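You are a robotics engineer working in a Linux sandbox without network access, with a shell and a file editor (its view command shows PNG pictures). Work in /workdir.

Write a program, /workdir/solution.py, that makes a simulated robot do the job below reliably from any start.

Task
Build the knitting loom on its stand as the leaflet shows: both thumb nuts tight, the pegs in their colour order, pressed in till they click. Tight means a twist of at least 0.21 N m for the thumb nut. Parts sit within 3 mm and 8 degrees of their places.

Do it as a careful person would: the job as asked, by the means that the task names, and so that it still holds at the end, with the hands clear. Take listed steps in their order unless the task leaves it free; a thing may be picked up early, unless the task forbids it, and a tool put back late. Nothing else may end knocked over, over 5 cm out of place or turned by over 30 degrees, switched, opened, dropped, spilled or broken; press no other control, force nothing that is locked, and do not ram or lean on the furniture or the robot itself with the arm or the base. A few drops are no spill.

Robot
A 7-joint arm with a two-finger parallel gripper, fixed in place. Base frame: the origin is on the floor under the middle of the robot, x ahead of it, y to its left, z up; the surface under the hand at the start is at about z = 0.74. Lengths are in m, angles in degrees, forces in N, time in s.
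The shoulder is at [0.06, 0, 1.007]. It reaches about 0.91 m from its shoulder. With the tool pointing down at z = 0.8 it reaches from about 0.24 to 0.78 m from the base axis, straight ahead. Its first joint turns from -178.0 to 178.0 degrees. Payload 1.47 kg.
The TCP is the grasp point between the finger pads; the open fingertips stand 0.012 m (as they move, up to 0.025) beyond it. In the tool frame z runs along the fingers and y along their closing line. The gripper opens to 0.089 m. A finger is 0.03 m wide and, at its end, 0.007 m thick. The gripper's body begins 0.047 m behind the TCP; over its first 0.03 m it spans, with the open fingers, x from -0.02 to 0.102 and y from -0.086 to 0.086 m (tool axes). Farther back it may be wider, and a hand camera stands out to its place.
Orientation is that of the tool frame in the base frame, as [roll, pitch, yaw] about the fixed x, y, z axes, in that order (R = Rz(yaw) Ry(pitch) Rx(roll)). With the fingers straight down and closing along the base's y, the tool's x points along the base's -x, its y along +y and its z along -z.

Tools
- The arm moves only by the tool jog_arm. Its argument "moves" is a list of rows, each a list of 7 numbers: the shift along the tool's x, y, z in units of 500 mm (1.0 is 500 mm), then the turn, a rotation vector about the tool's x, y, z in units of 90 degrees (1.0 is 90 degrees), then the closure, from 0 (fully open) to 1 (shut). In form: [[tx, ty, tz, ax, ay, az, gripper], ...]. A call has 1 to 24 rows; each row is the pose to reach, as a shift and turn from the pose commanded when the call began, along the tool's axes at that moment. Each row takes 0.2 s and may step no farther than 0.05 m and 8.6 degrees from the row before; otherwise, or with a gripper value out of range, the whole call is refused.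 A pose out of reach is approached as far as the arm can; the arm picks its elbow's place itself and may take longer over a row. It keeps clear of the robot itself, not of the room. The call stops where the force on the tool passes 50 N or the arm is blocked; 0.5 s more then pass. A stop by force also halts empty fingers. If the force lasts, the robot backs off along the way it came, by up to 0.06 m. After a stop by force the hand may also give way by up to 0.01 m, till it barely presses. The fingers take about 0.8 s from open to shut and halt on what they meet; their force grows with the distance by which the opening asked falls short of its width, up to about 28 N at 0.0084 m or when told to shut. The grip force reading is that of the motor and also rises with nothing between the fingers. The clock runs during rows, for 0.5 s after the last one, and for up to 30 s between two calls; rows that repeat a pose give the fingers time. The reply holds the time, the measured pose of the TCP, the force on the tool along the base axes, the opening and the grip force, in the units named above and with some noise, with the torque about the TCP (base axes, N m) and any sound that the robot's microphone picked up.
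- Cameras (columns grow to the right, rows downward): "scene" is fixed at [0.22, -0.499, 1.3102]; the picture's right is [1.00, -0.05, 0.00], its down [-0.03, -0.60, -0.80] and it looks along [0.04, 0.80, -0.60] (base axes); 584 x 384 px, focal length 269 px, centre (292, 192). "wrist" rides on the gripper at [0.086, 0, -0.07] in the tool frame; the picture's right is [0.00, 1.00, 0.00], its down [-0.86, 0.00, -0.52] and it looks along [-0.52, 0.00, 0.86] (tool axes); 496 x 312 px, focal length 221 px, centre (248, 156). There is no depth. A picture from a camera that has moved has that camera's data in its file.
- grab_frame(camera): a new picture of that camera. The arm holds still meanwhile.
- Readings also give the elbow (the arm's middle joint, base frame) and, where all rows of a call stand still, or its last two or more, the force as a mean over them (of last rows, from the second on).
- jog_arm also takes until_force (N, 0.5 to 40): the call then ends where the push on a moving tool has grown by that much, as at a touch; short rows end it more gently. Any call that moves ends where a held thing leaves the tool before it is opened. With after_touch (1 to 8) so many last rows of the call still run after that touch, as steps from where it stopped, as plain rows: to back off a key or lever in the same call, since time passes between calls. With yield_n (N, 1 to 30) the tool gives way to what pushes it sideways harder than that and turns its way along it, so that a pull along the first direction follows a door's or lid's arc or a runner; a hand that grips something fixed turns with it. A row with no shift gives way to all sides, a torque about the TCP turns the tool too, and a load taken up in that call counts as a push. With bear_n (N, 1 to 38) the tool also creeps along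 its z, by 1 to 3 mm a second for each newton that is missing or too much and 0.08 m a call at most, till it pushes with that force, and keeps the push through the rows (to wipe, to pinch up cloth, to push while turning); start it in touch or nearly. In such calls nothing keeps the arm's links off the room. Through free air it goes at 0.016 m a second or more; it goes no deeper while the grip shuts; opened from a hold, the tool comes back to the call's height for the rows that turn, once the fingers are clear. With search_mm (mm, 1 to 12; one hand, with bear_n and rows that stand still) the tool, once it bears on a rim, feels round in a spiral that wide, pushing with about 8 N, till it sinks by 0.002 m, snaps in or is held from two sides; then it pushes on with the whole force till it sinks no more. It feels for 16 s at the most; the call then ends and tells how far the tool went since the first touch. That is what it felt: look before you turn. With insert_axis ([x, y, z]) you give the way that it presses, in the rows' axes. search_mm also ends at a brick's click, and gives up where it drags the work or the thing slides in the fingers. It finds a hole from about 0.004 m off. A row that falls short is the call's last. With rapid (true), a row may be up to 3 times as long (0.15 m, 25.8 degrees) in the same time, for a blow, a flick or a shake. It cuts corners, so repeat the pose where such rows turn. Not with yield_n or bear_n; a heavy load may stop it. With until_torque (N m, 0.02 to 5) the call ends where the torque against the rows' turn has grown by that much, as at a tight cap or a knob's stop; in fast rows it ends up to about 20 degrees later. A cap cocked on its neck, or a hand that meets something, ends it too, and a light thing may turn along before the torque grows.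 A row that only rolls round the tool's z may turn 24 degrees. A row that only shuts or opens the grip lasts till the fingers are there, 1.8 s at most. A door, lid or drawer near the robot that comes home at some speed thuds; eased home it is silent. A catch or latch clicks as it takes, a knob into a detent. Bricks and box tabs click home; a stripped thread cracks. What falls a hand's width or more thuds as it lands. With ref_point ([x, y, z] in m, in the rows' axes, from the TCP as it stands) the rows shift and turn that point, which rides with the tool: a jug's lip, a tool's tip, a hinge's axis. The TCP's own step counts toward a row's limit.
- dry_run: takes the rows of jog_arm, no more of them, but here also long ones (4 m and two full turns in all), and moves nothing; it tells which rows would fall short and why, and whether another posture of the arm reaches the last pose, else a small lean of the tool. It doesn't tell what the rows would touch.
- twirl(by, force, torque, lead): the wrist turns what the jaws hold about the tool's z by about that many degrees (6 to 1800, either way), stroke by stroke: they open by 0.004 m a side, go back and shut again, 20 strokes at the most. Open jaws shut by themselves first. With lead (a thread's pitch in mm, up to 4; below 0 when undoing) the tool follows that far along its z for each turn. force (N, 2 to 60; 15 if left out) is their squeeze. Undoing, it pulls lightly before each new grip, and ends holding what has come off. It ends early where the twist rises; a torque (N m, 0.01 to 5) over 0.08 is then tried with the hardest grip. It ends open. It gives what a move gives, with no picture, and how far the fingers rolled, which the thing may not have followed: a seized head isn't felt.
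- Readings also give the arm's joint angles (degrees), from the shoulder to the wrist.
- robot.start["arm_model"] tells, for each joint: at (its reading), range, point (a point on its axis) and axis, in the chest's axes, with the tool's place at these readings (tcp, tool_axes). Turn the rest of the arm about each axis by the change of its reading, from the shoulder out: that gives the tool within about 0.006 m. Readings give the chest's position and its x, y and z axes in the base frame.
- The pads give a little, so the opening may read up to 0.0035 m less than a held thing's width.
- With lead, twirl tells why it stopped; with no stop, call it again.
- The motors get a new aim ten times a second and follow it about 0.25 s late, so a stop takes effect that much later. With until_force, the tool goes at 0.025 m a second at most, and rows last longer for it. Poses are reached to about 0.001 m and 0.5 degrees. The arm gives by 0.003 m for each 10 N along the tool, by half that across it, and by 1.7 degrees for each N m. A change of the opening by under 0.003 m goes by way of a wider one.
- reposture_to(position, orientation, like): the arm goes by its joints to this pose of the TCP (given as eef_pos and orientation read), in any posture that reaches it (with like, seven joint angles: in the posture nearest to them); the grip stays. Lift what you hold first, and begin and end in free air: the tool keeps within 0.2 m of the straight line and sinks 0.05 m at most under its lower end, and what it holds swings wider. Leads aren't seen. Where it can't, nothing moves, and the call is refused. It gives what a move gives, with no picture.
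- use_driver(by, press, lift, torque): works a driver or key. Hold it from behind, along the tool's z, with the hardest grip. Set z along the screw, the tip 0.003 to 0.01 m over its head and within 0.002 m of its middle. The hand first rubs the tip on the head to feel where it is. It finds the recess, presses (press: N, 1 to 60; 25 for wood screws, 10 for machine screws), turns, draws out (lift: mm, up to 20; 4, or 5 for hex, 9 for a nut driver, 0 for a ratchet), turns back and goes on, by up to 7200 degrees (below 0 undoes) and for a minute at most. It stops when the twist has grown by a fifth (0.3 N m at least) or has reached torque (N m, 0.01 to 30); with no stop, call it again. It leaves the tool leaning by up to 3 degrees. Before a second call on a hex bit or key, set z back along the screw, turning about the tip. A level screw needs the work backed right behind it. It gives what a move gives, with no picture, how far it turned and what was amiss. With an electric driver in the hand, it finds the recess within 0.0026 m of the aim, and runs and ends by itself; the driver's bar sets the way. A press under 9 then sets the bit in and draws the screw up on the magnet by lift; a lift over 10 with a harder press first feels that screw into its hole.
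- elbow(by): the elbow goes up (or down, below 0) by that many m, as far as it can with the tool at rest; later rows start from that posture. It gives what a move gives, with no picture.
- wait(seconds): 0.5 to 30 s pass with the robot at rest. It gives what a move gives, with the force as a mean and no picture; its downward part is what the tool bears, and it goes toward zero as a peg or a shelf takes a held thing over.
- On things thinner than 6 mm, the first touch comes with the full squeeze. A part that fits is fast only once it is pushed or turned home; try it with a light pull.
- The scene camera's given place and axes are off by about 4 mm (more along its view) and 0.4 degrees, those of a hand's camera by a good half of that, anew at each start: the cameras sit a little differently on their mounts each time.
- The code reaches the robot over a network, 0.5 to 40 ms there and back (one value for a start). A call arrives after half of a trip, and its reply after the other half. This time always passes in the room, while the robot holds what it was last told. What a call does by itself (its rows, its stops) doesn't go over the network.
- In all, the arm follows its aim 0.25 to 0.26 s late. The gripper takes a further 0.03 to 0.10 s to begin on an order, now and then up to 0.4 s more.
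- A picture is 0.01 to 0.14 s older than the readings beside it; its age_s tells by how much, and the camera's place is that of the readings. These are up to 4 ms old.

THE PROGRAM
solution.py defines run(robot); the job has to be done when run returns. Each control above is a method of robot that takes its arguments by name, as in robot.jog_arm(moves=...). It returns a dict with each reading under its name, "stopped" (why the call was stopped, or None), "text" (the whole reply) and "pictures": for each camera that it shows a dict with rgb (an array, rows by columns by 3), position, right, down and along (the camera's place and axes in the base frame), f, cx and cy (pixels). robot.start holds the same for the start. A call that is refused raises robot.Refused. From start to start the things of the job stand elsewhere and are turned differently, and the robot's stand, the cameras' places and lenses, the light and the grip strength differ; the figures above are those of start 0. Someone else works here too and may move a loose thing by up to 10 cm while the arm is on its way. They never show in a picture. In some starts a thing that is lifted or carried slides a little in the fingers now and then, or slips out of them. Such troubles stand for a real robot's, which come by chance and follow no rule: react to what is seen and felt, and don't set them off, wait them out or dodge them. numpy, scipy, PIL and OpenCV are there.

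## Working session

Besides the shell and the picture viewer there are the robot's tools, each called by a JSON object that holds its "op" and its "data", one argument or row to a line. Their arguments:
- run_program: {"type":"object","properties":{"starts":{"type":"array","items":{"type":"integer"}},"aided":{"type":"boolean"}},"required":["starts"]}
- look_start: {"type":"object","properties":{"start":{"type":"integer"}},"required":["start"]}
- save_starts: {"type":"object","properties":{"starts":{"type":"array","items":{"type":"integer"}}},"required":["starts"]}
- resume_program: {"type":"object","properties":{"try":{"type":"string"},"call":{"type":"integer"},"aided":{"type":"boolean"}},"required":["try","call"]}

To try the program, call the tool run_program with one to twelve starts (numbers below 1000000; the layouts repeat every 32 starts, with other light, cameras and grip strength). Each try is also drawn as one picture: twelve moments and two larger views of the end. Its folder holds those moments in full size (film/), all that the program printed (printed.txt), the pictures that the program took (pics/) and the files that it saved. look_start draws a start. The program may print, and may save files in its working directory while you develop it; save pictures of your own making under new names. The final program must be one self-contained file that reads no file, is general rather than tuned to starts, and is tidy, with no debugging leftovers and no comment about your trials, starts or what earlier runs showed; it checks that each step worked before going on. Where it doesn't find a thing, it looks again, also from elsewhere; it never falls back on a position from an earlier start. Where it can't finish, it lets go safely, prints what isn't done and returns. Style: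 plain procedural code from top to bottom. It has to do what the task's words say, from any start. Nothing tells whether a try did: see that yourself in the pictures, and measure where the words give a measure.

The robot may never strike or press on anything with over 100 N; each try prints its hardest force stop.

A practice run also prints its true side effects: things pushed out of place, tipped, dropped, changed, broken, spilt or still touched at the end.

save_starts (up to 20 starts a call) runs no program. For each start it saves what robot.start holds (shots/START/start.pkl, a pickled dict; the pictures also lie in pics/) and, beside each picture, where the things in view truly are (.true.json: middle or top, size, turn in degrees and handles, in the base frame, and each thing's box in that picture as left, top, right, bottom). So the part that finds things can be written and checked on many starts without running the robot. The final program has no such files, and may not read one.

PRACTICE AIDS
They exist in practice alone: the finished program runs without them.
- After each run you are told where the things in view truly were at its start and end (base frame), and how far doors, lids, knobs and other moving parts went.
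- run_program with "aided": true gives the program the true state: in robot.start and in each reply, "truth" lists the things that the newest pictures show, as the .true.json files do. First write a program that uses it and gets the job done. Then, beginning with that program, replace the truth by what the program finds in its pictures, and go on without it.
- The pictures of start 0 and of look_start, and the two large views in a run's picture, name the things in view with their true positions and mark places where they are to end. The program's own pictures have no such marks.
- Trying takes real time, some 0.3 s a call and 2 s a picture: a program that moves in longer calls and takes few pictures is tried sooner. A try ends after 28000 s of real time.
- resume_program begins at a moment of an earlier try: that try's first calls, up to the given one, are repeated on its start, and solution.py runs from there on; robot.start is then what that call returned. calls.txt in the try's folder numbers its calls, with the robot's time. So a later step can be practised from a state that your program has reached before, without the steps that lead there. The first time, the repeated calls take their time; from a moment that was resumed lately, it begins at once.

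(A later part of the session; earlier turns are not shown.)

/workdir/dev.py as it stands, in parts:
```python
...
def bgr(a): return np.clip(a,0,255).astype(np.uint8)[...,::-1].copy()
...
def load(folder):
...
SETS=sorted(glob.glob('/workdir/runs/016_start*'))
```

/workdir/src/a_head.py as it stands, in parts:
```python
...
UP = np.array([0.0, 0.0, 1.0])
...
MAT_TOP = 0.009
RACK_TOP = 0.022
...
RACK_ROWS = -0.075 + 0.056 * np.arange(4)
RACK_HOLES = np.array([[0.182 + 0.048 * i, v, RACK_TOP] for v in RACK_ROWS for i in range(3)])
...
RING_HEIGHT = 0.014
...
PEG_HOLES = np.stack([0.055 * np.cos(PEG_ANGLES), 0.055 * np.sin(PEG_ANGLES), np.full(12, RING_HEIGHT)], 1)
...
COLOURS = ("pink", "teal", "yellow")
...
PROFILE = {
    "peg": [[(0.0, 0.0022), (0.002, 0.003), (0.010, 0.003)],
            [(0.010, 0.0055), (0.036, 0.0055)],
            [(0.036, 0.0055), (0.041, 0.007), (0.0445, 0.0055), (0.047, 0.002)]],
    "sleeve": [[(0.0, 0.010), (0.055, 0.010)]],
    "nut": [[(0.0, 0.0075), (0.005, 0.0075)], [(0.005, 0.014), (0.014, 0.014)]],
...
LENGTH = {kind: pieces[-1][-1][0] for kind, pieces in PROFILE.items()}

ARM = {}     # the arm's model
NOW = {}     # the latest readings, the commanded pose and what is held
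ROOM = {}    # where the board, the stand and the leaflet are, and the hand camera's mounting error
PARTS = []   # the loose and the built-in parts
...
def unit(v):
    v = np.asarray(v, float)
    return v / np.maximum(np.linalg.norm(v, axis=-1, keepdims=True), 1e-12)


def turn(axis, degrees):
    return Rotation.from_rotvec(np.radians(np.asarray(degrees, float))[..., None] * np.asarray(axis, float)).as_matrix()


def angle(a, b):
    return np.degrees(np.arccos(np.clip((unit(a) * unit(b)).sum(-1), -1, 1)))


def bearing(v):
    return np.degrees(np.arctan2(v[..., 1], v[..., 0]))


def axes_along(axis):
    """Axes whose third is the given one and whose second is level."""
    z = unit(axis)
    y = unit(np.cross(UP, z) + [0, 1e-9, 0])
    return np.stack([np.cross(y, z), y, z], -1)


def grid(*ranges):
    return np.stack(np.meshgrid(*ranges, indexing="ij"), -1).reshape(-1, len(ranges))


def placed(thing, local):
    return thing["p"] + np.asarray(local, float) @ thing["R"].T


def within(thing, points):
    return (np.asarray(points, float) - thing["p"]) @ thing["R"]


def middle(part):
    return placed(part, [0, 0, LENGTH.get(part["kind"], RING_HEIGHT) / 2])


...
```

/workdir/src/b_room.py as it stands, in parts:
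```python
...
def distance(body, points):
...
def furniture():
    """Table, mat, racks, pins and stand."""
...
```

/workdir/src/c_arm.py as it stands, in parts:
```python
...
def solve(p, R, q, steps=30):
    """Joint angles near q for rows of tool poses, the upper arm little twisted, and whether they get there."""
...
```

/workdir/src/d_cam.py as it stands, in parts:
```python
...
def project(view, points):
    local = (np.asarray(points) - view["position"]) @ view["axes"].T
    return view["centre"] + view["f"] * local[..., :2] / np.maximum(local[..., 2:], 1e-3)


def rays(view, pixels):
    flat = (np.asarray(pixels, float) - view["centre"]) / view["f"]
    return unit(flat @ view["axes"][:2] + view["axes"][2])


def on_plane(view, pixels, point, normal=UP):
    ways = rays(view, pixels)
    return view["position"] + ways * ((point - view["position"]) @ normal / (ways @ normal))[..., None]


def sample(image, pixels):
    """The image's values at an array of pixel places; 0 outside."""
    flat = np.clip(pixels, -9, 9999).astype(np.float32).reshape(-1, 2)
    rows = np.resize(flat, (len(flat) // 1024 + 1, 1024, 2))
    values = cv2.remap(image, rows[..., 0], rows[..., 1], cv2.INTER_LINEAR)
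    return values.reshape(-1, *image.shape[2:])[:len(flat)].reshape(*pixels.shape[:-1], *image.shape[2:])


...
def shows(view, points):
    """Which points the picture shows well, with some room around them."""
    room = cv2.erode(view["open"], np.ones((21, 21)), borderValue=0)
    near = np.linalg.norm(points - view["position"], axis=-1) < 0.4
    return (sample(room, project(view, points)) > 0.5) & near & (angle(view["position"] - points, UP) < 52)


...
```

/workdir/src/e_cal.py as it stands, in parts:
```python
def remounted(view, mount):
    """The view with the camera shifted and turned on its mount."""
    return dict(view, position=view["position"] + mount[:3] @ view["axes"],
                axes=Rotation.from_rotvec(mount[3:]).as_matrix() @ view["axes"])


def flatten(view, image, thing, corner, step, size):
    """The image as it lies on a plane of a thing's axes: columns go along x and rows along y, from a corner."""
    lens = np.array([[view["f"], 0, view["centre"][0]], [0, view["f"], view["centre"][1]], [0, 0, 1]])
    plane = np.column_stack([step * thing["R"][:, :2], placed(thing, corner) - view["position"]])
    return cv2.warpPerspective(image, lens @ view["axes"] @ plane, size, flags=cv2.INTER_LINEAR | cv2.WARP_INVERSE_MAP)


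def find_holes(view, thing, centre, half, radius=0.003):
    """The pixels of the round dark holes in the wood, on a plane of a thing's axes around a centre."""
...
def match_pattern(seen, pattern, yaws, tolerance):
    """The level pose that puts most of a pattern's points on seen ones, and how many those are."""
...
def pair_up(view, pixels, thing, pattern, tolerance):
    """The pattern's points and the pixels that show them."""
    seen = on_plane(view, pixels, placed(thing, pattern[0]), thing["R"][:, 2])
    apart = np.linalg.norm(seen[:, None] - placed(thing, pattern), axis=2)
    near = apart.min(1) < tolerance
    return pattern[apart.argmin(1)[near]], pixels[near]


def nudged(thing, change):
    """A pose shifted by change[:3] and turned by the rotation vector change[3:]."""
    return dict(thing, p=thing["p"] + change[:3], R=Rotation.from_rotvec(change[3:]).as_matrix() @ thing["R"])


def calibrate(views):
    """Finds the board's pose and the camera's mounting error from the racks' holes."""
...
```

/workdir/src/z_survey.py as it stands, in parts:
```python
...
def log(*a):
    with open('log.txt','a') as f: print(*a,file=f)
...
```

{"op": "run_program", "data": {
  "starts": [45,46,57,58,59,61],
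  "aided": true
}}

```text
start 45: the program ran to its end; ended at 55 s after 47 calls; force stops 0; side effects: none; picture: runs/017_start45/film.png
truly, at the start (base frame, m): loom ring middle [0.277, 0.457, 0.756], turned -131.0 degrees; wooden sleeve middle [0.31, 0.29, 0.749], turned -44.0 degrees; wooden sleeve middle [0.539, 0.122, 0.776], turned -92.0 degrees; thumb nut middle [0.399, 0.231, 0.751], turned 154.0 degrees; thumb nut middle [0.726, 0.091, 0.756], turned -62.0 degrees; pink loom peg middle [0.733, 0.023, 0.763], turned 26.0 degrees; teal loom peg middle [0.683, 0.017, 0.746], turned -51.0 degrees; yellow loom peg middle [0.763, 0.062, 0.763], turned -51.0 degrees; pink loom peg middle [0.477, 0.104, 0.763], turned -129.0 degrees; teal loom peg middle [0.606, 0.094, 0.755], turned -138.0 degrees; yellow loom peg middle [0.77, 0.308, 0.763], turned -48.0 degrees; pink loom peg middle [0.816, 0.122, 0.763], turned -3.0 degrees; teal loom peg middle [0.744, 0.193, 0.762], turned 131.0 degrees; yellow loom peg middle [0.614, 0.436, 0.763], turned -100.0 degrees; pink loom peg middle [0.779, 0.252, 0.754], turned 168.0 degrees; teal loom peg middle [0.457, 0.19, 0.754], turned -105.0 degrees
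truly, at the end (base frame, m): loom ring middle [0.277, 0.457, 0.756], turned -131.0 degrees; wooden sleeve middle [0.31, 0.29, 0.749], turned -44.0 degrees; wooden sleeve middle [0.539, 0.122, 0.776], turned -92.0 degrees; thumb nut middle [0.399, 0.231, 0.751], turned 154.0 degrees; pink loom peg middle [0.733, 0.023, 0.763], turned 26.0 degrees; yellow loom peg middle [0.763, 0.062, 0.763], turned -51.0 degrees; yellow loom peg middle [0.77, 0.308, 0.763], turned -48.0 degrees; pink loom peg middle [0.816, 0.122, 0.763], turned -3.0 degrees; yellow loom peg middle [0.614, 0.436, 0.763], turned -100.0 degrees; teal loom peg middle [0.457, 0.19, 0.754], turned -105.0 degrees; yellow loom peg middle [0.864, 0.225, 0.763], turned 69.0 degrees; loom stand middle [0.557, 0.352, 0.801], turned -45.0 degrees; loom leaflet middle [0.727, 0.522, 0.873], turned -45.0 degrees; loom project board middle [0.522, 0.317, 0.751], turned -45.0 degrees

start 46: the program crashed; ended at 0 s after 0 calls; force stops 0; side effects: none; picture: runs/017_start46/film.png
truly, at the start (base frame, m): loom ring middle [0.117, 0.628, 0.756], turned 176.0 degrees; wooden sleeve middle [0.321, 0.218, 0.767], turned 24.0 degrees; wooden sleeve middle [0.223, 0.395, 0.776], turned 30.0 degrees; thumb nut middle [0.218, 0.331, 0.747], turned 7.0 degrees; thumb nut middle [0.141, 0.417, 0.751], turned -38.0 degrees; pink loom peg middle [0.405, 0.222, 0.755], turned -141.0 degrees; teal loom peg middle [0.608, 0.344, 0.754], turned 137.0 degrees; yellow loom peg middle [0.36, 0.2, 0.763], turned 127.0 degrees; pink loom peg middle [0.258, 0.369, 0.755], turned 86.0 degrees; teal loom peg middle [0.558, 0.118, 0.763], turned -125.0 degrees; yellow loom peg middle [0.485, 0.138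, 0.755], turned 148.0 degrees; pink loom peg middle [0.395, 0.151, 0.763], turned 100.0 degrees; teal loom peg middle [0.569, 0.169, 0.763], turned 155.0 degrees; yellow loom peg middle [0.27, 0.422, 0.755], turned -71.0 degrees; pink loom peg middle [0.504, 0.103, 0.763], turned -129.0 degrees; teal loom peg middle [0.498, 0.28, 0.761], turned -98.0 degrees
truly, at the end (base frame, m): loom ring middle [0.117, 0.628, 0.756], turned 176.0 degrees; wooden sleeve middle [0.321, 0.218, 0.767], turned 24.0 degrees; wooden sleeve middle [0.223, 0.395, 0.776], turned 30.0 degrees; thumb nut middle [0.218, 0.331, 0.747], turned 7.0 degrees; thumb nut middle [0.141, 0.417, 0.751], turned -38.0 degrees; pink loom peg middle [0.405, 0.222, 0.755], turned -141.0 degrees; teal loom peg middle [0.608, 0.344, 0.754], turned 137.0 degrees; yellow loom peg middle [0.36, 0.2, 0.763], turned 127.0 degrees; pink loom peg middle [0.258, 0.369, 0.755], turned 86.0 degrees; teal loom peg middle [0.558, 0.118, 0.763], turned -125.0 degrees; yellow loom peg middle [0.485, 0.138, 0.755], turned 148.0 degrees; pink loom peg middle [0.395, 0.151, 0.763], turned 100.0 degrees; teal loom peg middle [0.569, 0.169, 0.763], turned 155.0 degrees; yellow loom peg middle [0.27, 0.422, 0.755], turned -71.0 degrees; pink loom peg middle [0.504, 0.103, 0.763], turned -129.0 degrees; teal loom peg middle [0.498, 0.28, 0.761], turned -98.0 degrees
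Traceback (most recent call last):
  File "solution.py", line 525, in run
    ROOM.update({'stand':st,'board':{'p':placed(st,[0,-0.05,-STAND_TOP]),'R':st['R']},'scene camera':sc['position']})
                                         ~~~~~~^^^^^^^^^^^^^^^^^^^^^^^^^
  File "solution.py", line 88, in placed
    return thing["p"] + np.asarray(local, float) @ thing["R"].T
           ~~~~~^^^^^
TypeError: 'NoneType' object is not subscriptable

start 57: the program ran to its end; ended at 56 s after 47 calls; force stops 0; side effects: none; picture: runs/017_start57/film.png
truly, at the start (base frame, m): loom ring middle [0.605, 0.373, 0.756], turned -87.0 degrees; wooden sleeve middle [0.415, -0.025, 0.749], turned 90.0 degrees; wooden sleeve middle [0.591, -0.238, 0.749], turned 173.0 degrees; thumb nut middle [0.44, 0.228, 0.753], turned 97.0 degrees; thumb nut middle [0.473, -0.166, 0.756], turned -1.0 degrees; pink loom peg middle [0.463, 0.008, 0.755], turned -157.0 degrees; yellow loom peg middle [0.425, -0.165, 0.763], turned 58.0 degrees; pink loom peg middle [0.438, 0.048, 0.763], turned -13.0 degrees; teal loom peg middle [0.472, -0.105, 0.755], turned -83.0 degrees; pink loom peg middle [0.557, -0.262, 0.763], turned 86.0 degrees; yellow loom peg middle [0.534, -0.027, 0.755], turned 180.0 degrees; pink loom peg middle [0.75, -0.002, 0.763], turned 81.0 degrees; teal loom peg middle [0.423, 0.124, 0.763], turned -112.0 degrees; yellow loom peg middle [0.624, -0.04, 0.763], turned -168.0 degrees; loom project board middle [0.593, 0.105, 0.751], turned -90.0 degrees; loom stand middle [0.643, 0.105, 0.801], turned -90.0 degrees
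truly, at the end (base frame, m): loom ring middle [0.605, 0.373, 0.756], turned -87.0 degrees; wooden sleeve middle [0.415, -0.025, 0.749], turned 90.0 degrees; wooden sleeve middle [0.591, -0.238, 0.749], turned 173.0 degrees; thumb nut middle [0.44, 0.228, 0.753], turned 97.0 degrees; thumb nut middle [0.473, -0.166, 0.756], turned -1.0 degrees; pink loom peg middle [0.463, 0.008, 0.755], turned -157.0 degrees; teal loom peg middle [0.716, -0.266, 0.746], turned -92.0 degrees; yellow loom peg middle [0.425, -0.165, 0.763], turned 58.0 degrees; pink loom peg middle [0.438, 0.048, 0.763], turned -13.0 degrees; teal loom peg middle [0.472, -0.105, 0.755], turned -83.0 degrees; yellow loom peg middle [0.773, -0.172, 0.763], turned -87.0 degrees; pink loom peg middle [0.557, -0.262, 0.763], turned 86.0 degrees; teal loom peg middle [0.681, -0.24, 0.763], turned -47.0 degrees; yellow loom peg middle [0.534, -0.027, 0.755], turned 180.0 degrees; pink loom peg middle [0.75, -0.002, 0.763], turned 81.0 degrees; teal loom peg middle [0.423, 0.124, 0.763], turned -112.0 degrees

start 58: the program ran to its end; ended at 51 s after 47 calls; force stops 0; side effects: none; picture: runs/017_start58/film.png
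truly, at the start (base frame, m): loom ring middle [0.218, 0.557, 0.756], turned 43.0 degrees; wooden sleeve middle [0.31, 0.211, 0.767], turned -158.0 degrees; wooden sleeve middle [0.35, 0.298, 0.776], turned -131.0 degrees; thumb nut middle [0.243, 0.348, 0.756], turned -14.0 degrees; thumb nut middle [0.142, 0.411, 0.748], turned 152.0 degrees; pink loom peg middle [0.229, 0.28, 0.763], turned 26.0 degrees; teal loom peg middle [0.536, 0.071, 0.746], turned -71.0 degrees; yellow loom peg middle [0.513, 0.184, 0.755], turned -129.0 degrees; pink loom peg middle [0.735, 0.24, 0.763], turned -6.0 degrees; teal loom peg middle [0.426, 0.155, 0.754], turned -15.0 degrees; yellow loom peg middle [0.482, 0.503, 0.763], turned 122.0 degrees; pink loom peg middle [0.52, 0.481, 0.763], turned -35.0 degrees; teal loom peg middle [0.387, 0.148, 0.763], turned 177.0 degrees; yellow loom peg middle [0.411, 0.207, 0.755], turned 161.0 degrees; pink loom peg middle [0.68, 0.313, 0.763], turned -51.0 degrees; teal loom peg middle [0.638, 0.378, 0.746], turned 66.0 degrees
truly, at the end (base frame, m): loom ring middle [0.218, 0.557, 0.756], turned 43.0 degrees; wooden sleeve middle [0.31, 0.211, 0.767], turned -158.0 degrees; wooden sleeve middle [0.35, 0.298, 0.776], turned -131.0 degrees; thumb nut middle [0.243, 0.348, 0.756], turned -14.0 degrees; thumb nut middle [0.142, 0.411, 0.748], turned 152.0 degrees; pink loom peg middle [0.229, 0.28, 0.763], turned 26.0 degrees; teal loom peg middle [0.536, 0.071, 0.746], turned -71.0 degrees; yellow loom peg middle [0.513, 0.184, 0.755], turned -129.0 degrees; pink loom peg middle [0.735, 0.24, 0.763], turned -6.0 degrees; teal loom peg middle [0.426, 0.155, 0.754], turned -15.0 degrees; teal loom peg middle [0.387, 0.148, 0.763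], turned 177.0 degrees; yellow loom peg middle [0.411, 0.207, 0.755], turned 161.0 degrees; pink loom peg middle [0.68, 0.313, 0.763], turned -51.0 degrees; teal loom peg middle [0.638, 0.378, 0.746], turned 66.0 degrees; yellow loom peg middle [0.687, 0.203, 0.763], turned -27.0 degrees; loom project board middle [0.38, 0.387, 0.751], turned -45.0 degrees

start 59: the program ran to its end; ended at 50 s after 47 calls; force stops 0; side effects: none; picture: runs/017_start59/film.png
truly, at the start (base frame, m): loom ring middle [0.345, 0.51, 0.756], turned 82.0 degrees; wooden sleeve middle [0.478, 0.235, 0.776], turned 56.0 degrees; wooden sleeve middle [0.488, 0.11, 0.749], turned -46.0 degrees; thumb nut middle [0.561, 0.083, 0.756], turned -23.0 degrees; thumb nut middle [0.399, 0.217, 0.747], turned -58.0 degrees; pink loom peg middle [0.587, 0.166, 0.755], turned 43.0 degrees; teal loom peg middle [0.677, -0.029, 0.754], turned -46.0 degrees; yellow loom peg middle [0.791, 0.227, 0.755], turned 47.0 degrees; pink loom peg middle [0.48, 0.156, 0.753], turned -52.0 degrees; teal loom peg middle [0.623, -0.032, 0.746], turned -114.0 degrees; yellow loom peg middle [0.438, 0.17, 0.763], turned 133.0 degrees; pink loom peg middle [0.639, 0.13, 0.755], turned 15.0 degrees; teal loom peg middle [0.834, 0.04, 0.763], turned 14.0 degrees; yellow loom peg middle [0.543, 0.145, 0.755], turned 129.0 degrees; teal loom peg middle [0.699, 0.163, 0.755], turned 43.0 degrees; yellow loom peg middle [0.56, 0.195, 0.755], turned -116.0 degrees
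truly, at the end (base frame, m): loom ring middle [0.345, 0.51, 0.756], turned 82.0 degrees; wooden sleeve middle [0.478, 0.235, 0.776], turned 56.0 degrees; wooden sleeve middle [0.488, 0.11, 0.749], turned -46.0 degrees; thumb nut middle [0.561, 0.083, 0.756], turned -23.0 degrees; thumb nut middle [0.399, 0.217, 0.747], turned -58.0 degrees; pink loom peg middle [0.587, 0.166, 0.755], turned 43.0 degrees; teal loom peg middle [0.677, -0.029, 0.754], turned -46.0 degrees; yellow loom peg middle [0.791, 0.227, 0.755], turned 47.0 degrees; pink loom peg middle [0.48, 0.156, 0.753], turned -52.0 degrees; teal loom peg middle [0.623, -0.032, 0.746], turned -114.0 degrees; yellow loom peg middle [0.438, 0.17, 0.763], turned 133.0 degrees; pink loom peg middle [0.639, 0.13, 0.755], turned 15.0 degrees; teal loom peg middle [0.834, 0.04, 0.763], turned 14.0 degrees; yellow loom peg middle [0.543, 0.145, 0.755], turned 129.0 degrees; teal loom peg middle [0.699, 0.163, 0.755], turned 43.0 degrees; yellow loom peg middle [0.56, 0.195, 0.755], turned -116.0 degrees

start 61: the program ran to its end; ended at 56 s after 47 calls; force stops 0; side effects: none; picture: runs/017_start61/film.png
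truly, at the start (base frame, m): loom ring middle [0.55, 0.46, 0.756], turned 169.0 degrees; wooden sleeve middle [0.416, -0.049, 0.776], turned -97.0 degrees; wooden sleeve middle [0.388, -0.198, 0.767], turned -94.0 degrees; thumb nut middle [0.408, 0.328, 0.756], turned -34.0 degrees; thumb nut middle [0.576, -0.163, 0.752], turned -131.0 degrees; pink loom peg middle [0.713, -0.13, 0.763], turned -123.0 degrees; teal loom peg middle [0.692, -0.037, 0.763], turned 115.0 degrees; yellow loom peg middle [0.396, 0.005, 0.763], turned 46.0 degrees; pink loom peg middle [0.63, -0.166, 0.752], turned 48.0 degrees; teal loom peg middle [0.413, 0.069, 0.755], turned -140.0 degrees; yellow loom peg middle [0.382, -0.153, 0.763], turned 155.0 degrees; pink loom peg middle [0.659, -0.129, 0.755], turned 154.0 degrees; teal loom peg middle [0.476, -0.004, 0.755], turned 70.0 degrees; yellow loom peg middle [0.686, -0.004, 0.754], turned 112.0 degrees; pink loom peg middle [0.442, -0.095, 0.755], turned 159.0 degrees; teal loom peg middle [0.704, -0.162, 0.763], turned 54.0 degrees
truly, at the end (base frame, m): loom ring middle [0.55, 0.46, 0.756], turned 169.0 degrees; wooden sleeve middle [0.416, -0.049, 0.776], turned -97.0 degrees; wooden sleeve middle [0.388, -0.198, 0.767], turned -94.0 degrees; thumb nut middle [0.576, -0.163, 0.752], turned -131.0 degrees; pink loom peg middle [0.713, -0.13, 0.763], turned -123.0 degrees; teal loom peg middle [0.692, -0.037, 0.763], turned 115.0 degrees; yellow loom peg middle [0.396, 0.005, 0.763], turned 46.0 degrees; pink loom peg middle [0.63, -0.166, 0.752], turned 48.0 degrees; yellow loom peg middle [0.382, -0.153, 0.763], turned 155.0 degrees; pink loom peg middle [0.659, -0.129, 0.755], turned 154.0 degrees; teal loom peg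 middle [0.476, -0.004, 0.755], turned 70.0 degrees; yellow loom peg middle [0.686, -0.004, 0.754], turned 112.0 degrees; pink loom peg middle [0.442, -0.095, 0.755], turned 159.0 degrees; teal loom peg middle [0.704, -0.162, 0.763], turned 54.0 degrees; yellow loom peg middle [0.494, -0.202, 0.763], turned 131.0 degrees; folded teal baby t-shirt middle [0.553, -0.505, 0.77], turned -89.0 degrees
```

```bash
cd /workdir && mv runs/017_start46 runs/x17_start46 && cat >> dev.py <<'E'
CLEAN=sorted(glob.glob('/workdir/runs/017_start*'))
def ready(f):
    V,T=load(f); r=calibrate(V); return [remounted(v,ROOM['mount']) for v in V],T,r
E
cat > t10.py <<'E'
exec(open('dev.py').read())
for f in CLEAN:
    V,T=load(f); t=time.time(); r=calibrate(V)
    print(f[-2:],len(V),len(T),len(r.fun)//2,'rms %.2f'%np.sqrt(np.mean(r.fun**2)),(r.x[:3]*1000).round(1),np.degrees(r.x[3:6]).round(2),ROOM['board']['p'],bearing(ROOM['board']['R'][:,0]).round(2),round(time.time()-t,1))
P=np.full((520,1040,3),255,np.uint8)
col={'pink':(255,0,255),'teal':(160,160,0),'yell':(0,200,255),'thum':(0,0,0),'wood':(0,0,255),'rack':(255,0,0),'stand':(0,60,120),'mat':(0,160,0),'table':(150,150,150)}
rng=np.random.default_rng(0)
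for f in CLEAN+SETS:
    V,T,_=ready(f); b=ROOM['board']
    def lg(v,pts):
        px=project(v,pts); ok=sample(v['open'],px)>.9; return np.log(sample(v['rgb'],px)[ok]+4)
    tb=np.vstack([lg(v,placed(b,grid(np.arange(.33,.5,.02),np.arange(-.1,.3,.02),[0]))) for v in V]); w=np.median(tb-tb[:,1:2],0)
    S=[(t['name'][:4],np.array(t['centre'])+rng.uniform(-.002,.002,(3,3))) for t in T if t['name'][:4] in col]
    S+=[('rack',placed(b,RACK_HOLES[::3]+[.024,0,0])),('stand',placed(b,[[0,.05,.026],[.05,.02,.026]])),('mat',placed(b,[[-.17,.12,.009],[.15,.1,.009]])),('table',placed(b,[[.45,0,0]]))]
    for n,pts in S:
        for v in V:
            for x in lg(v,pts)-w:
                cv2.circle(P,(int(260+(x[0]-x[1])*250),int(450-(x[1]-x[2])*250)),1,col[n],-1)
                if n in('yell','thum','wood','rack','stand','mat'): cv2.circle(P,(int(560+np.exp(x[0])*1.8),int(450-(x[1]-x[2])*250)),1,col[n],-1)
for k in range(-4,5): cv2.line(P,(260+50*k,0),(260+50*k,519),(220,220,220))
for k in range(-1,9): cv2.line(P,(0,450-50*k),(1039,450-50*k),(220,220,220) if k else (0,0,0))
sc=cv2.imread('runs/x17_start46/pics/000_scene.png'); sc=cv2.copyMakeBorder(sc,0,136,0,0,0)
cv2.imwrite('v/a.png',np.hstack([P,sc]))
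E
python3 t10.py
```

```text
45 15 16 77 rms 0.12 [-0.1  1.   2.3] [-0.27  0.06 -0.18] [0.5191 0.3186 0.74  ] -45.01 2.0
57 15 20 89 rms 0.13 [-2.8 -0.5 -0.2] [ 0.01 -0.05 -0.05] [0.5932 0.1085 0.7395] -89.98 2.1
58 15 19 77 rms 0.10 [-0.1  0.6 -5.8] [-0.22 -0.1   0.02] [0.3787 0.3872 0.7402] -44.98 1.8
59 15 20 81 rms 0.12 [1.5 1.7 5.5] [ 0.15 -0.15  0.01] [0.5543 0.2826 0.74  ] -44.99 2.0
61 15 17 75 rms 0.10 [-2.  0. -3.] [-0.08  0.05 -0.04] [0.5436 0.1561 0.7399] -89.99 1.7
```

View /workdir/v/a.png

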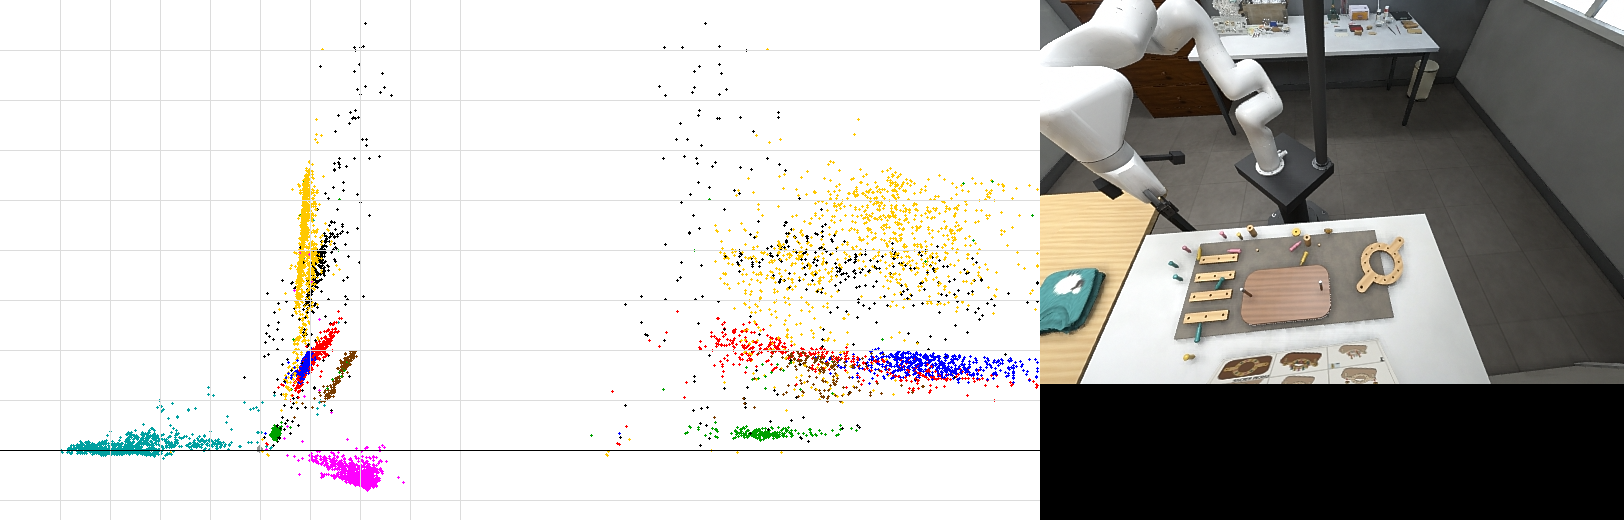

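```bash
cd /workdir
cat > src/f_find.py <<'E'
# ---------------------------------------------------------------- finding the parts

def chroma(rgb):
    """Log red over green, and log green over blue."""
    return -np.diff(np.log(rgb + 6))


def balance_white(views):
    bare = placed(ROOM["board"], grid(np.arange(0.33, 0.5, 0.01), np.arange(-0.15, 0.3, 0.01), [0]))
    seen = [sample(view["rgb"], project(view, bare[shows(view, bare)])) for view in views]
    ROOM["white"] = np.median(chroma(np.vstack(seen)), 0)


def prepared(view):
    """The view from its true place, with a soft mask for each of the kit's colours."""
    def ramp(value, low, high):
        return np.clip((value - low) / (high - low), 0, 1).astype(np.float32)

    red, yellow = np.moveaxis(chroma(cv2.GaussianBlur(view["rgb"], None, 0.5)) - ROOM["white"], -1, 0)
    gold = ramp(yellow - 1.2 * red, 0.15, 0.33)
    ruddy = ramp(red - 0.75 * yellow, -0.01, 0.05)
    masks = {"pink": ramp(red - 1.5 * yellow, 0.07, 0.27), "teal": ramp(-red, 0.05, 0.27), "yellow": gold,
             "wood": ramp(yellow, 0.12, 0.26) * (1 - ruddy) * (1 - gold),
             "brown": ramp(red, 0.11, 0.21) * ramp(yellow, 0.03, 0.10) * ruddy}
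    return dict(remounted(view, ROOM["mount"]), masks=masks)


def rounded(x, y, corner, heights):
    """Points around a rounded rectangle at some heights."""
    angles = np.radians(np.arange(7.5, 360, 15))
    around = np.stack([np.cos(angles), np.sin(angles)], 1)
    outline = corner * around + np.sign(around) * [x - corner, y - corner]
    return np.array([[*point, z] for z in heights for point in outline])


@functools.lru_cache
def convex_pieces(kind):
    """A thing's shape as sets of points with convex hulls."""
    if kind == "stand":
        return [rounded(0.13, 0.075, 0.035, [-0.002, -0.010])]
    if kind == "board":
        return ([rounded(0.06, 0.012, 0, [MAT_TOP, RACK_TOP]) + [0.23, v, 0] for v in RACK_ROWS]
                + [rounded(0.003, 0.003, 0.003, [MAT_TOP, RACK_TOP]) + [side * 0.105, -0.095, 0] for side in (-1, 1)])
    if kind == "ring":
        edges = np.stack([rounded(r, r, r, [z]) for r in (0.041, 0.069) for z in (0, RING_HEIGHT)], 1)
        return ([np.vstack([edges[k - 1], edges[k]]) for k in range(24)]
                + [rounded(0.03, 0.014, 0.014, [0, RING_HEIGHT]) + [side * 0.09, 0, 0] for side in (-1, 1)])
    return [np.vstack([rounded(r, r, r, [z]) for z, r in piece]) for piece in PROFILE[kind]]


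def silhouette(view, thing, corner=(0, 0), size=None, fine=1):
    """The share of each pixel of a window that a thing covers."""
    size = size or view["open"].shape[::-1]
    image = np.zeros((size[1] * fine, size[0] * fine), np.uint8)
    for piece in convex_pieces(thing["kind"]):
        pixels = ((project(view, placed(thing, piece)) - corner + 0.5) * fine - 0.5) * 16
        if np.abs(pixels).max() < 1e5:
            cv2.fillConvexPoly(image, cv2.convexHull(np.round(pixels).astype(np.int32)), 255, shift=4)
    return cv2.resize(image, size, interpolation=cv2.INTER_AREA).astype(np.float32) / 255


def evidence(view, colour, known):
    """A colour's mask, and how much each pixel counts: little where something else may be in front."""
    masks = view["masks"]
    other = np.minimum(sum(mask for name, mask in masks.items() if name not in (colour, "brown")), 1)
    weight = view["open"] * (1 - 0.85 * other)
    for thing in known:
        if thing["colour"] == colour:
            weight = weight * (1 - cv2.dilate(silhouette(view, thing), np.ones((5, 5))))
    return masks[colour], weight


def windows(thing, views, known):
    """For the views that show a thing: the view, a window around it, and the evidence in there."""
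    found = []
    for view in views:
        pixels = project(view, placed(thing, np.vstack(convex_pieces(thing["kind"]))))
        low = np.maximum(pixels.min(0) - 12, 0).astype(int)
        high = np.minimum(pixels.max(0) + 13, view["open"].shape[::-1]).astype(int)
        if (high - low).min() > 20 and np.linalg.norm(view["position"] - thing["p"]) < 0.45:
            mask, weight = (x[low[1]:high[1], low[0]:high[0]] for x in evidence(view, thing["colour"], known))
            found.append((view, low, tuple((high - low).tolist()), mask, weight))
    return found


def pivoted(thing, change):
    """A pose nudged about the thing's middle."""
    moved = nudged(thing, change)
    return dict(moved, p=moved["p"] + middle(thing) + change[:3] - middle(moved))


def fit_outline(thing, seen, freedom, blurs=(2.5, 2.5, 1.2, 1.2, 0.7, 0.7)):
    """Moves a thing so that its outline meets its colour's mask. freedom: likely shifts in m and turns in radians."""
    steps = np.array([0.0005] * 3 + [0.0005 / LENGTH.get(thing["kind"], 0.2) * 2] * 3)
    change = np.zeros(6)
    for blur in blurs:
        poses = [pivoted(thing, change + step) for step in np.vstack([np.zeros(6), np.diag(steps)])]
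        normal, pull = np.diag(1.0 / np.square(freedom)), -change / np.square(freedom)
        for view, corner, size, mask, weight in seen:
            drawn = [silhouette(view, pose, corner, size, 4) for pose in poses]
            counted = weight * cv2.dilate(drawn[0], np.ones((int(3 * blur) * 2 + 1,) * 2))
            misfits = np.array([cv2.GaussianBlur((mask - image) * counted, None, blur).ravel() for image in drawn])
            slopes = (misfits[0] - misfits[1:]) / steps[:, None]
            normal, pull = normal + 4 * slopes @ slopes.T, pull + 4 * slopes @ misfits[0]
        change = change + np.clip(np.linalg.solve(normal, pull), -10 * steps, 10 * steps)
    return pivoted(thing, change)


def agreement(thing, seen):
    """How well a thing's outline and the masks agree, from 0 to 1, and in how many views' worth it shows."""
    both = either = shown = 0.0
    for view, corner, size, mask, weight in seen:
        drawn = silhouette(view, thing, corner, size, 2)
        counted = weight * cv2.dilate(drawn, np.ones((9, 9)))
        both += (np.minimum(drawn, mask) * counted).sum()
        either += (np.maximum(drawn, mask) * counted).sum()
        pixels = project(view, placed(thing, np.vstack(convex_pieces(thing["kind"])))).astype(np.float32)
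        shown += (drawn * weight).sum() / cv2.contourArea(cv2.convexHull(pixels))
    return both / max(either, 1), shown


def guess_pose(kind, colour, seed, seen):
    """The pose near a point that best covers the colour's masks, by trial."""
    rng = np.random.default_rng(0)
    length, radius = LENGTH[kind], max(r for piece in PROFILE[kind] for _, r in piece)
    heights, radii = np.vstack(PROFILE[kind]).T
    along = np.linspace(0.001, length - 0.001, 24)
    inside = np.interp(along, heights, radii)[:, None] * 0.8 * turn(UP, 137.5 * np.arange(24))[:, 0]
    inside[:, 2] = along - length / 2
    axes = rng.normal(size=(1500, 3)) * np.repeat([[1, 1, 1], [1, 1, 0.05], [0, 0, 1]], 500, 0)
    centres = seed + rng.normal(size=(1500, 3)) * 0.006
    for scatter in (1, 0.6, 0.3, 0):
        points = centres[:, None] + inside @ axes_along(axes).transpose(0, 2, 1)
        score = 0
        for view, corner, _, mask, weight in seen:
            slant = np.radians(angle(axes, seed - view["position"]))
            area = 1.6 * radius * length * np.sin(slant) + 3 * radius ** 2 * np.abs(np.cos(slant))
            score = score + area * sample((mask - 0.5) * weight, project(view, points) - corner).mean(1)
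        best = np.repeat(np.argsort(-score)[:30], 20)
        centres = centres[best] + rng.normal(size=(600, 3)) * 0.003 * scatter
        axes = unit(unit(axes[best]) + rng.normal(size=(600, 3)) * 0.2 * scatter)
    return [{"kind": kind, "colour": colour, "built": False, "p": centres[0] - axis * length / 2, "R": axes_along(axis)}
            for axis in (axes[0], -axes[0])[:1 if kind == "sleeve" else 2]]


def floor_under(point):
    """The height of the table, the mat or the stand under a point."""
    tops = [body["p"][2] + body["half"][2] for body in furniture() if body["floor"]
            and distance(body, np.array([[*point[:2], body["p"][2]]]))[0] < 0]
    return max(tops, default=ROOM["board"]["p"][2])


def stood_up(part, seen):
    """A part that stands on an end, within what the pictures tell, is set exactly so."""
    if part["kind"] == "sleeve" and part["R"][2, 2] < 0:
        part = dict(part, p=placed(part, [0, 0, LENGTH["sleeve"]]), R=axes_along(-part["R"][:, 2]))
    floor = floor_under(part["p"])
    if angle(part["R"][:, 2], UP) > 9 or abs(part["p"][2] - floor) > 0.003:
        return part
    upright = dict(part, p=np.array([*middle(part)[:2], floor]), R=np.eye(3))
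    upright = fit_outline(upright, seen, [0.003, 0.003, 1e-6, 1e-6, 1e-6, 1e-6], (1.0, 0.7, 0.7))
    return upright if agreement(upright, seen)[0] > agreement(part, seen)[0] - 0.05 else part


def votes(views, colour, known, corner, size, heights, step):
    """For each cell of a block over the table, the share of the views that show the colour there."""
    total = np.zeros((len(heights), size[1], size[0], 2), np.float32)
    for view in views:
        mask, weight = evidence(view, colour, known)
        weight = view["open"] * np.maximum(weight, 0.5) * (angle(rays(view, pixel_grid(view)), -UP) < 62)
        layers = np.dstack([mask * evidence(view, colour, known)[1], weight]).astype(np.float32)
        for k, height in enumerate(heights):
            total[k] += flatten(view, layers, ROOM["board"], [*corner, height], step, size)
    return ndimage.gaussian_filter(total[..., 0] / (total[..., 1] + 0.7), [0.5, 1, 1])


def pixel_grid(view):
    return np.dstack(np.meshgrid(*map(np.arange, view["open"].shape[::-1])))


def missing(colour):
    """The kinds of part of a colour of which fewer are known than the kit has."""
    kit = {"wood": {"sleeve": 2}, "yellow": {"peg": 4, "nut": 2}}.get(colour, {"peg": 4})
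    return [kind for kind, count in kit.items() if sum(p["kind"] == kind and p["colour"] == colour for p in PARTS) < count]


def fixtures():
    return [dict(ROOM["board"], kind="board", colour="wood")]


def find_parts(views):
    """Adds to PARTS the missing pegs, nuts and sleeves that the views show."""
    board, step = ROOM["board"], 0.003
    corner, size, heights = np.array([-0.56, -0.21]), (380, 190), np.arange(0.006, 0.065, 0.006)
    for colour in (*COLOURS, "wood"):
        tried, share = [], None
        while missing(colour) and len(tried) < 14:
            known = fixtures() + PARTS
            if share is None:
                share = votes(views, colour, known, corner, size, heights, step)
            for k, i, j in tried:
                share[max(k - 3, 0):k + 4, max(i - 4, 0):i + 5, max(j - 4, 0):j + 5] = 0
            k, i, j = np.unravel_index(share.argmax(), share.shape)
            if share[k, i, j] < 0.25:
                break
            tried.append((k, i, j))
            seed = placed(board, [*(corner + step * np.array([j, i])), heights[k]])
            around = {"kind": "space", "colour": colour, "p": seed, "R": np.eye(3)}
            seen = sorted(windows(around, views, known), key=lambda window: -window[4].sum())[:6]
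            fits = [fit_outline(pose, seen, [0.02] * 3 + [1] * 3)
                    for kind in missing(colour) for pose in guess_pose(kind, colour, seed, seen)] if seen else []
            part = max(fits, key=lambda pose: agreement(pose, seen)[0], default=None)
            if part is not None:
                match, shown = agreement(part, seen)
                DEBUG.append((colour, part["kind"], share[k, i, j], match, shown, part)) #dev
                if match > 0.6 and shown > 1.3:
                    PARTS.append(stood_up(part, seen))
                    share = None
DEBUG=[] #dev


def fit_holes(ring, views, freedom):
    """The ring's pose from the empty peg holes in the views, and how many of them were seen."""
    start, count = ring, 0
    for tolerance in (0.008, 0.003):
        pairs = [(view, *pair_up(view, find_holes(view, ring, [0, 0, RING_HEIGHT], 0.075), ring, PEG_HOLES, tolerance))
                 for view in views if shows(view, placed(ring, PEG_HOLES)).any()]

        def misfit(change):
            holes = [project(view, placed(nudged(start, change), points)) - pixels for view, points, pixels in pairs]
            return np.concatenate([0.2 * change / freedom, *(x.ravel() for x in holes)])

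        ring = nudged(start, least_squares(misfit, np.zeros(6), loss="soft_l1", f_scale=0.3, x_scale=freedom).x)
        count = sum(len(points) for _, points, _ in pairs)
    return ring, count


def find_ring(views):
    """Adds the loose ring to PARTS if the views show it: a circle of twelve holes with two arms."""
    board = ROOM["board"]
    best, ring = 5.5, None
    for view in views:
        centre = within(board, on_plane(view, view["centre"], board["p"])) + [0, 0, 0.021]
        seen = on_plane(view, find_holes(view, board, centre, 0.16), placed(board, centre))
        pose, count = match_pattern(seen, PEG_HOLES, np.arange(0, 30, 3), 0.006) if len(seen) > 5 else (None, 0)
        if count > best:
            best, ring = count, dict(pose, kind="ring", colour="wood", built=False)
    if ring is None:
        return
    ring = fit_holes(ring, views, np.array([0.01] * 3 + [0.1] * 3))[0]
    options = [dict(ring, R=ring["R"] @ turn(UP, 30 * k)) for k in range(6)]
    seen = windows(dict(ring, kind="ring space"), views, fixtures())
    PARTS.append(max(options, key=lambda option: agreement(option, seen)[0]))


E
python3 - <<'E'
s=open('/workdir/src/f_find.py').read()
s=s.replace('''    if kind == "stand":
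''','''    if kind in SPACE:
        return [rounded(SPACE[kind], SPACE[kind], SPACE[kind], [-0.015, 0.025])]
    if kind == "stand":
''')
open('/workdir/src/f_find.py','w').write(s)
s=open('/workdir/src/a_head.py').read()
s=s.replace('\nARM = {}','SPACE = {"space": 0.035, "ring space": 0.12}\n\nARM = {}')
open('/workdir/src/a_head.py','w').write(s)
E
cat >> dev.py <<'E'
def tpose(t):
    n=t['name']; kind='peg' if 'peg' in n else 'nut' if 'nut' in n else 'sleeve' if 'sleeve' in n else 'ring' if 'ring' in n else None
    return kind,(n.split()[0] if kind=='peg' else 'yellow' if kind=='nut' else 'wood')
def compare(T,verbose=False):
    out=[];E=[]
    for t in T:
        kind,col=tpose(t)
        if kind is None: continue
        c=[p for p in PARTS if p['kind']==kind and p['colour']==col]
        p=min(c,key=lambda p:np.linalg.norm(middle(p)-t['centre']),default=None)
        if p is None or np.linalg.norm(middle(p)-t['centre'])>.01: out.append(f'MISS {col} {kind} {t["centre"]} {t["tilt"]}'); continue
        e=(middle(p)-t['centre'])*1000; tl=angle(p['R'][:,2],UP); dt=tl-t['tilt']
        if kind=='sleeve': dt=min(tl,180-tl)-min(t['tilt'],180-t['tilt'])
        E.append([*e,dt])
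        if verbose or np.abs(e).max()>1.6 or abs(dt)>4: out.append(f'{col} {kind} e{e.round(1)} tilt {tl:.0f}/{t["tilt"]}'+(f' yaw {(bearing(p["R"][:,0])-t["yaw"]+90)%180-90:.1f}' if kind=='ring' else ''))
    return out,np.array(E)
def full(f):
    V,T=load(f); calibrate(V); balance_white(V); return [prepared(v) for v in V],T
def overlay(v,things,s=2):
    im=cv2.resize(bgr(v['rgb']),None,fx=s,fy=s,interpolation=cv2.INTER_CUBIC); v2=dict(v,f=v['f']*s,centre=(v['centre']+.5)*s-.5)
    for t in things:
        m=(silhouette(v2,t,(0,0),im.shape[1::-1])>.5).astype(np.uint8)
        cv2.drawContours(im,cv2.findContours(cv2.dilate(m,np.ones((3,3))),cv2.RETR_LIST,cv2.CHAIN_APPROX_NONE)[0],-1,(0,255,0),1)
    return im
E
cat > t11.py <<'E'
exec(open('dev.py').read())
for f in eval(sys.argv[1]):
    V,T=full(f); t=time.time(); DEBUG.clear(); find_ring(V); t1=time.time(); find_parts(V); o,E=compare(T)
    print(f[-2:],len(PARTS),'t %.1f %.1f'%(t1-t,time.time()-t1),'rms',np.sqrt((E**2).mean(0)).round(2),o)
    print('   ',' '.join(f'{c[0]}{k[0]}:{s:.2f}/{m:.2f}/{n:.1f}' for c,k,s,m,n,_ in DEBUG))
E
python3 t11.py CLEAN
```

```text
45 11 t 1.0 29.2 rms [ 1.08  0.77  2.14 54.14] ['MISS wood sleeve [0.31, 0.29, 0.749] 90', 'MISS wood sleeve [0.539, 0.122, 0.776] 0', 'yellow nut e[-1.4  1.1 -0.9] tilt 62/52', 'yellow nut e[-1.6  1.3  6.5] tilt 171/0', 'MISS teal peg [0.683, 0.017, 0.746] 87', 'MISS teal peg [0.606, 0.094, 0.755] 87', 'MISS teal peg [0.744, 0.193, 0.762] 61', 'MISS teal peg [0.457, 0.19, 0.754] 90']
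    pp:0.89/0.89/5.8 pp:0.83/0.90/5.9 pp:0.76/0.87/3.5 pp:0.74/0.85/2.7 yp:1.18/0.80/4.6 yp:1.06/0.00/0.0 yp:1.02/0.00/0.0 yp:1.01/0.00/0.0 yp:0.98/0.65/2.2 yp:0.94/0.00/0.0 yp:0.92/0.79/4.1 yp:0.92/0.00/0.0 yp:0.90/0.00/0.0 yn:0.87/0.90/5.1 yp:0.87/0.00/0.0 yn:0.82/0.91/2.7 yp:0.78/0.46/1.8 yp:0.75/0.82/3.4 ws:2.86/0.78/0.9 ws:2.85/0.79/0.9 ws:2.81/0.74/1.0 ws:2.71/0.80/1.0 ws:2.70/0.78/1.0 ws:2.65/0.80/1.0 ws:2.60/0.74/1.0 ws:2.59/0.81/1.0 ws:2.56/0.83/1.0 ws:2.54/0.00/0.0 ws:2.37/0.80/0.9 ws:2.33/0.00/0.0 ws:2.33/0.81/1.0 ws:2.30/0.03/0.0
57 13 t 0.9 29.8 rms [ 0.34  1.59  1.73 53.51] ['MISS wood sleeve [0.415, -0.025, 0.749] 90', 'MISS wood sleeve [0.591, -0.238, 0.749] 90', 'yellow nut e[ 0.   2.1 -0.6] tilt 89/90', 'yellow nut e[0.6 1.2 5.6] tilt 177/0', 'pink peg e[0.2 2.1 0.3] tilt 85/87', 'pink peg e[0.2 1.6 0. ] tilt 0/0', 'MISS teal peg [0.472, -0.105, 0.755] 87', 'MISS teal peg [0.423, 0.124, 0.763] 0', 'pink peg e[0.5 1.8 0. ] tilt 0/0', 'yellow peg e[-0.   1.6  1.2] tilt 57/56', 'MISS teal peg [0.716, -0.266, 0.746] 87', 'MISS teal peg [0.681, -0.24, 0.763] 0']
    pp:1.21/0.88/6.0 pp:0.79/0.87/2.9 pp:0.77/0.90/3.4 pp:0.76/0.23/1.3 pp:0.73/0.91/2.3 tp:0.27/0.48/2.0 yp:0.92/0.82/5.0 yp:0.90/0.89/5.5 yp:0.87/0.95/5.6 yn:0.87/0.92/4.1 yn:0.79/0.89/2.9 yp:0.73/0.82/2.5 ws:1.76/0.65/1.4 ws:1.63/0.68/1.0 ws:1.60/0.68/1.0 ws:1.60/0.69/1.0 ws:1.52/0.71/1.0 ws:1.51/0.78/1.0 ws:1.47/0.71/2.0
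58 13 t 1.0 32.3 rms [ 0.59  1.43  2.54 51.11] ['MISS wood sleeve [0.31, 0.211, 0.767] 0', 'MISS wood sleeve [0.35, 0.298, 0.776] 0', 'yellow nut e[ 1.2 -0.8  6.5] tilt 177/0', 'yellow nut e[-1.1 -0.8 -0.2] tilt 22/13', 'pink peg e[-0.2 -1.9  4.4] tilt 2/0', 'MISS teal peg [0.536, 0.071, 0.746] 87', 'MISS teal peg [0.426, 0.155, 0.754] 90', 'MISS teal peg [0.387, 0.148, 0.763] 0', 'yellow peg e[-0.4 -1.7  1.1] tilt 87/87', 'yellow peg e[-0.2 -1.7  0.7] tilt 0/0', 'pink peg e[ 0.1 -1.7  3.3] tilt 0/0', 'pink peg e[-0.1 -2.   0.7] tilt 0/0']
    pp:1.26/0.84/5.6 pp:1.00/0.91/5.4 pp:0.98/0.91/5.9 pp:0.72/0.86/2.1 tp:0.27/0.47/1.7 tp:0.26/0.76/1.5 yp:1.17/0.59/3.4 yp:1.01/0.00/0.0 yp:0.95/0.00/0.0 yp:0.92/0.00/0.0 yp:0.88/0.93/5.6 yn:0.87/0.90/4.7 yp:0.86/0.00/0.0 yn:0.85/0.90/4.5 yp:0.83/0.94/4.0 yp:0.78/0.77/4.7 yp:0.73/0.00/0.0 yp:0.56/0.22/3.0 yp:0.55/0.65/3.2 ws:2.85/0.66/1.0 ws:2.85/0.65/1.0 ws:2.85/0.76/0.8 ws:2.84/0.67/1.0 ws:2.81/0.73/0.8 ws:2.79/0.70/0.8 ws:2.74/0.67/2.0 ws:2.72/0.70/0.8 ws:2.68/0.71/0.9 ws:2.57/0.73/1.1 ws:2.48/0.72/0.9 ws:2.48/0.72/0.9 ws:2.46/0.67/1.2 ws:2.40/0.67/0.7
59 11 t 0.9 15.6 rms [ 1.39  0.92  1.36 13.15] ['MISS wood sleeve [0.478, 0.235, 0.776] 0', 'MISS wood sleeve [0.488, 0.11, 0.749] 90', 'yellow nut e[-2.4 -2.5 -0.6] tilt 43/0', 'MISS teal peg [0.677, -0.029, 0.754] 90', 'MISS teal peg [0.623, -0.032, 0.746] 87', 'yellow peg e[-1.3 -1.1  3.9] tilt 7/0', 'MISS teal peg [0.834, 0.04, 0.763] 0', 'MISS teal peg [0.699, 0.163, 0.755] 87', 'pink peg e[-1.4  0.4  1.6] tilt 89/87', 'pink peg e[-1.7  0.4  0.8] tilt 87/87']
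    pp:0.89/0.84/5.7 pp:0.88/0.93/5.2 pp:0.85/0.87/4.9 pp:0.78/0.87/2.7 yn:0.90/0.97/5.9 yp:0.87/0.96/5.4 yp:0.83/0.96/4.6 yp:0.80/0.93/3.3 yn:0.80/0.89/2.9 yp:0.65/0.64/1.8 ws:2.86/0.88/0.8 ws:2.86/0.95/0.9 ws:2.86/0.92/0.7 ws:2.85/0.91/0.7 ws:2.83/0.96/0.7 ws:2.82/0.97/0.8 ws:2.82/0.78/0.8 ws:2.81/0.91/0.7 ws:2.75/0.88/0.8 ws:2.72/0.71/0.8 ws:2.70/0.92/0.7 ws:2.65/0.83/0.8 ws:2.64/0.81/0.6 ws:2.62/0.92/0.7
61 12 t 0.6 17.0 rms [0.78 1.   0.42 1.07] ['MISS wood sleeve [0.416, -0.049, 0.776] 0', 'MISS wood sleeve [0.388, -0.198, 0.767] 0', 'MISS teal peg [0.692, -0.037, 0.763] 0', 'MISS teal peg [0.413, 0.069, 0.755] 87', 'yellow peg e[ 0.5 -1.7  0.4] tilt 0/0', 'MISS teal peg [0.476, -0.004, 0.755] 87', 'MISS teal peg [0.704, -0.162, 0.763] 0']
    pp:0.97/0.93/5.9 pp:0.88/0.89/5.1 pp:0.87/0.91/5.7 pp:0.87/0.90/5.4 tp:0.27/0.58/1.8 tp:0.26/0.56/1.7 yp:1.10/0.00/0.0 yp:1.06/0.00/0.0 yp:0.99/0.00/0.0 yp:0.92/0.00/0.0 yp:0.89/0.94/4.8 yn:0.87/0.94/5.1 yn:0.81/0.95/2.9 yp:0.78/0.87/3.5 yp:0.75/0.00/0.0 yp:0.74/0.81/2.6 yp:0.74/0.93/2.7 ws:2.42/0.06/0.0 ws:2.30/0.00/0.0 ws:2.09/0.00/0.0 ws:1.43/0.68/2.0 ws:1.43/0.72/0.8 ws:1.43/0.76/0.7 ws:1.43/0.77/0.9 ws:1.43/0.74/1.1 ws:1.42/0.72/0.9 ws:1.42/0.00/0.0 ws:1.42/0.75/0.3 ws:1.40/0.72/1.1 ws:1.34/0.00/0.0
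```

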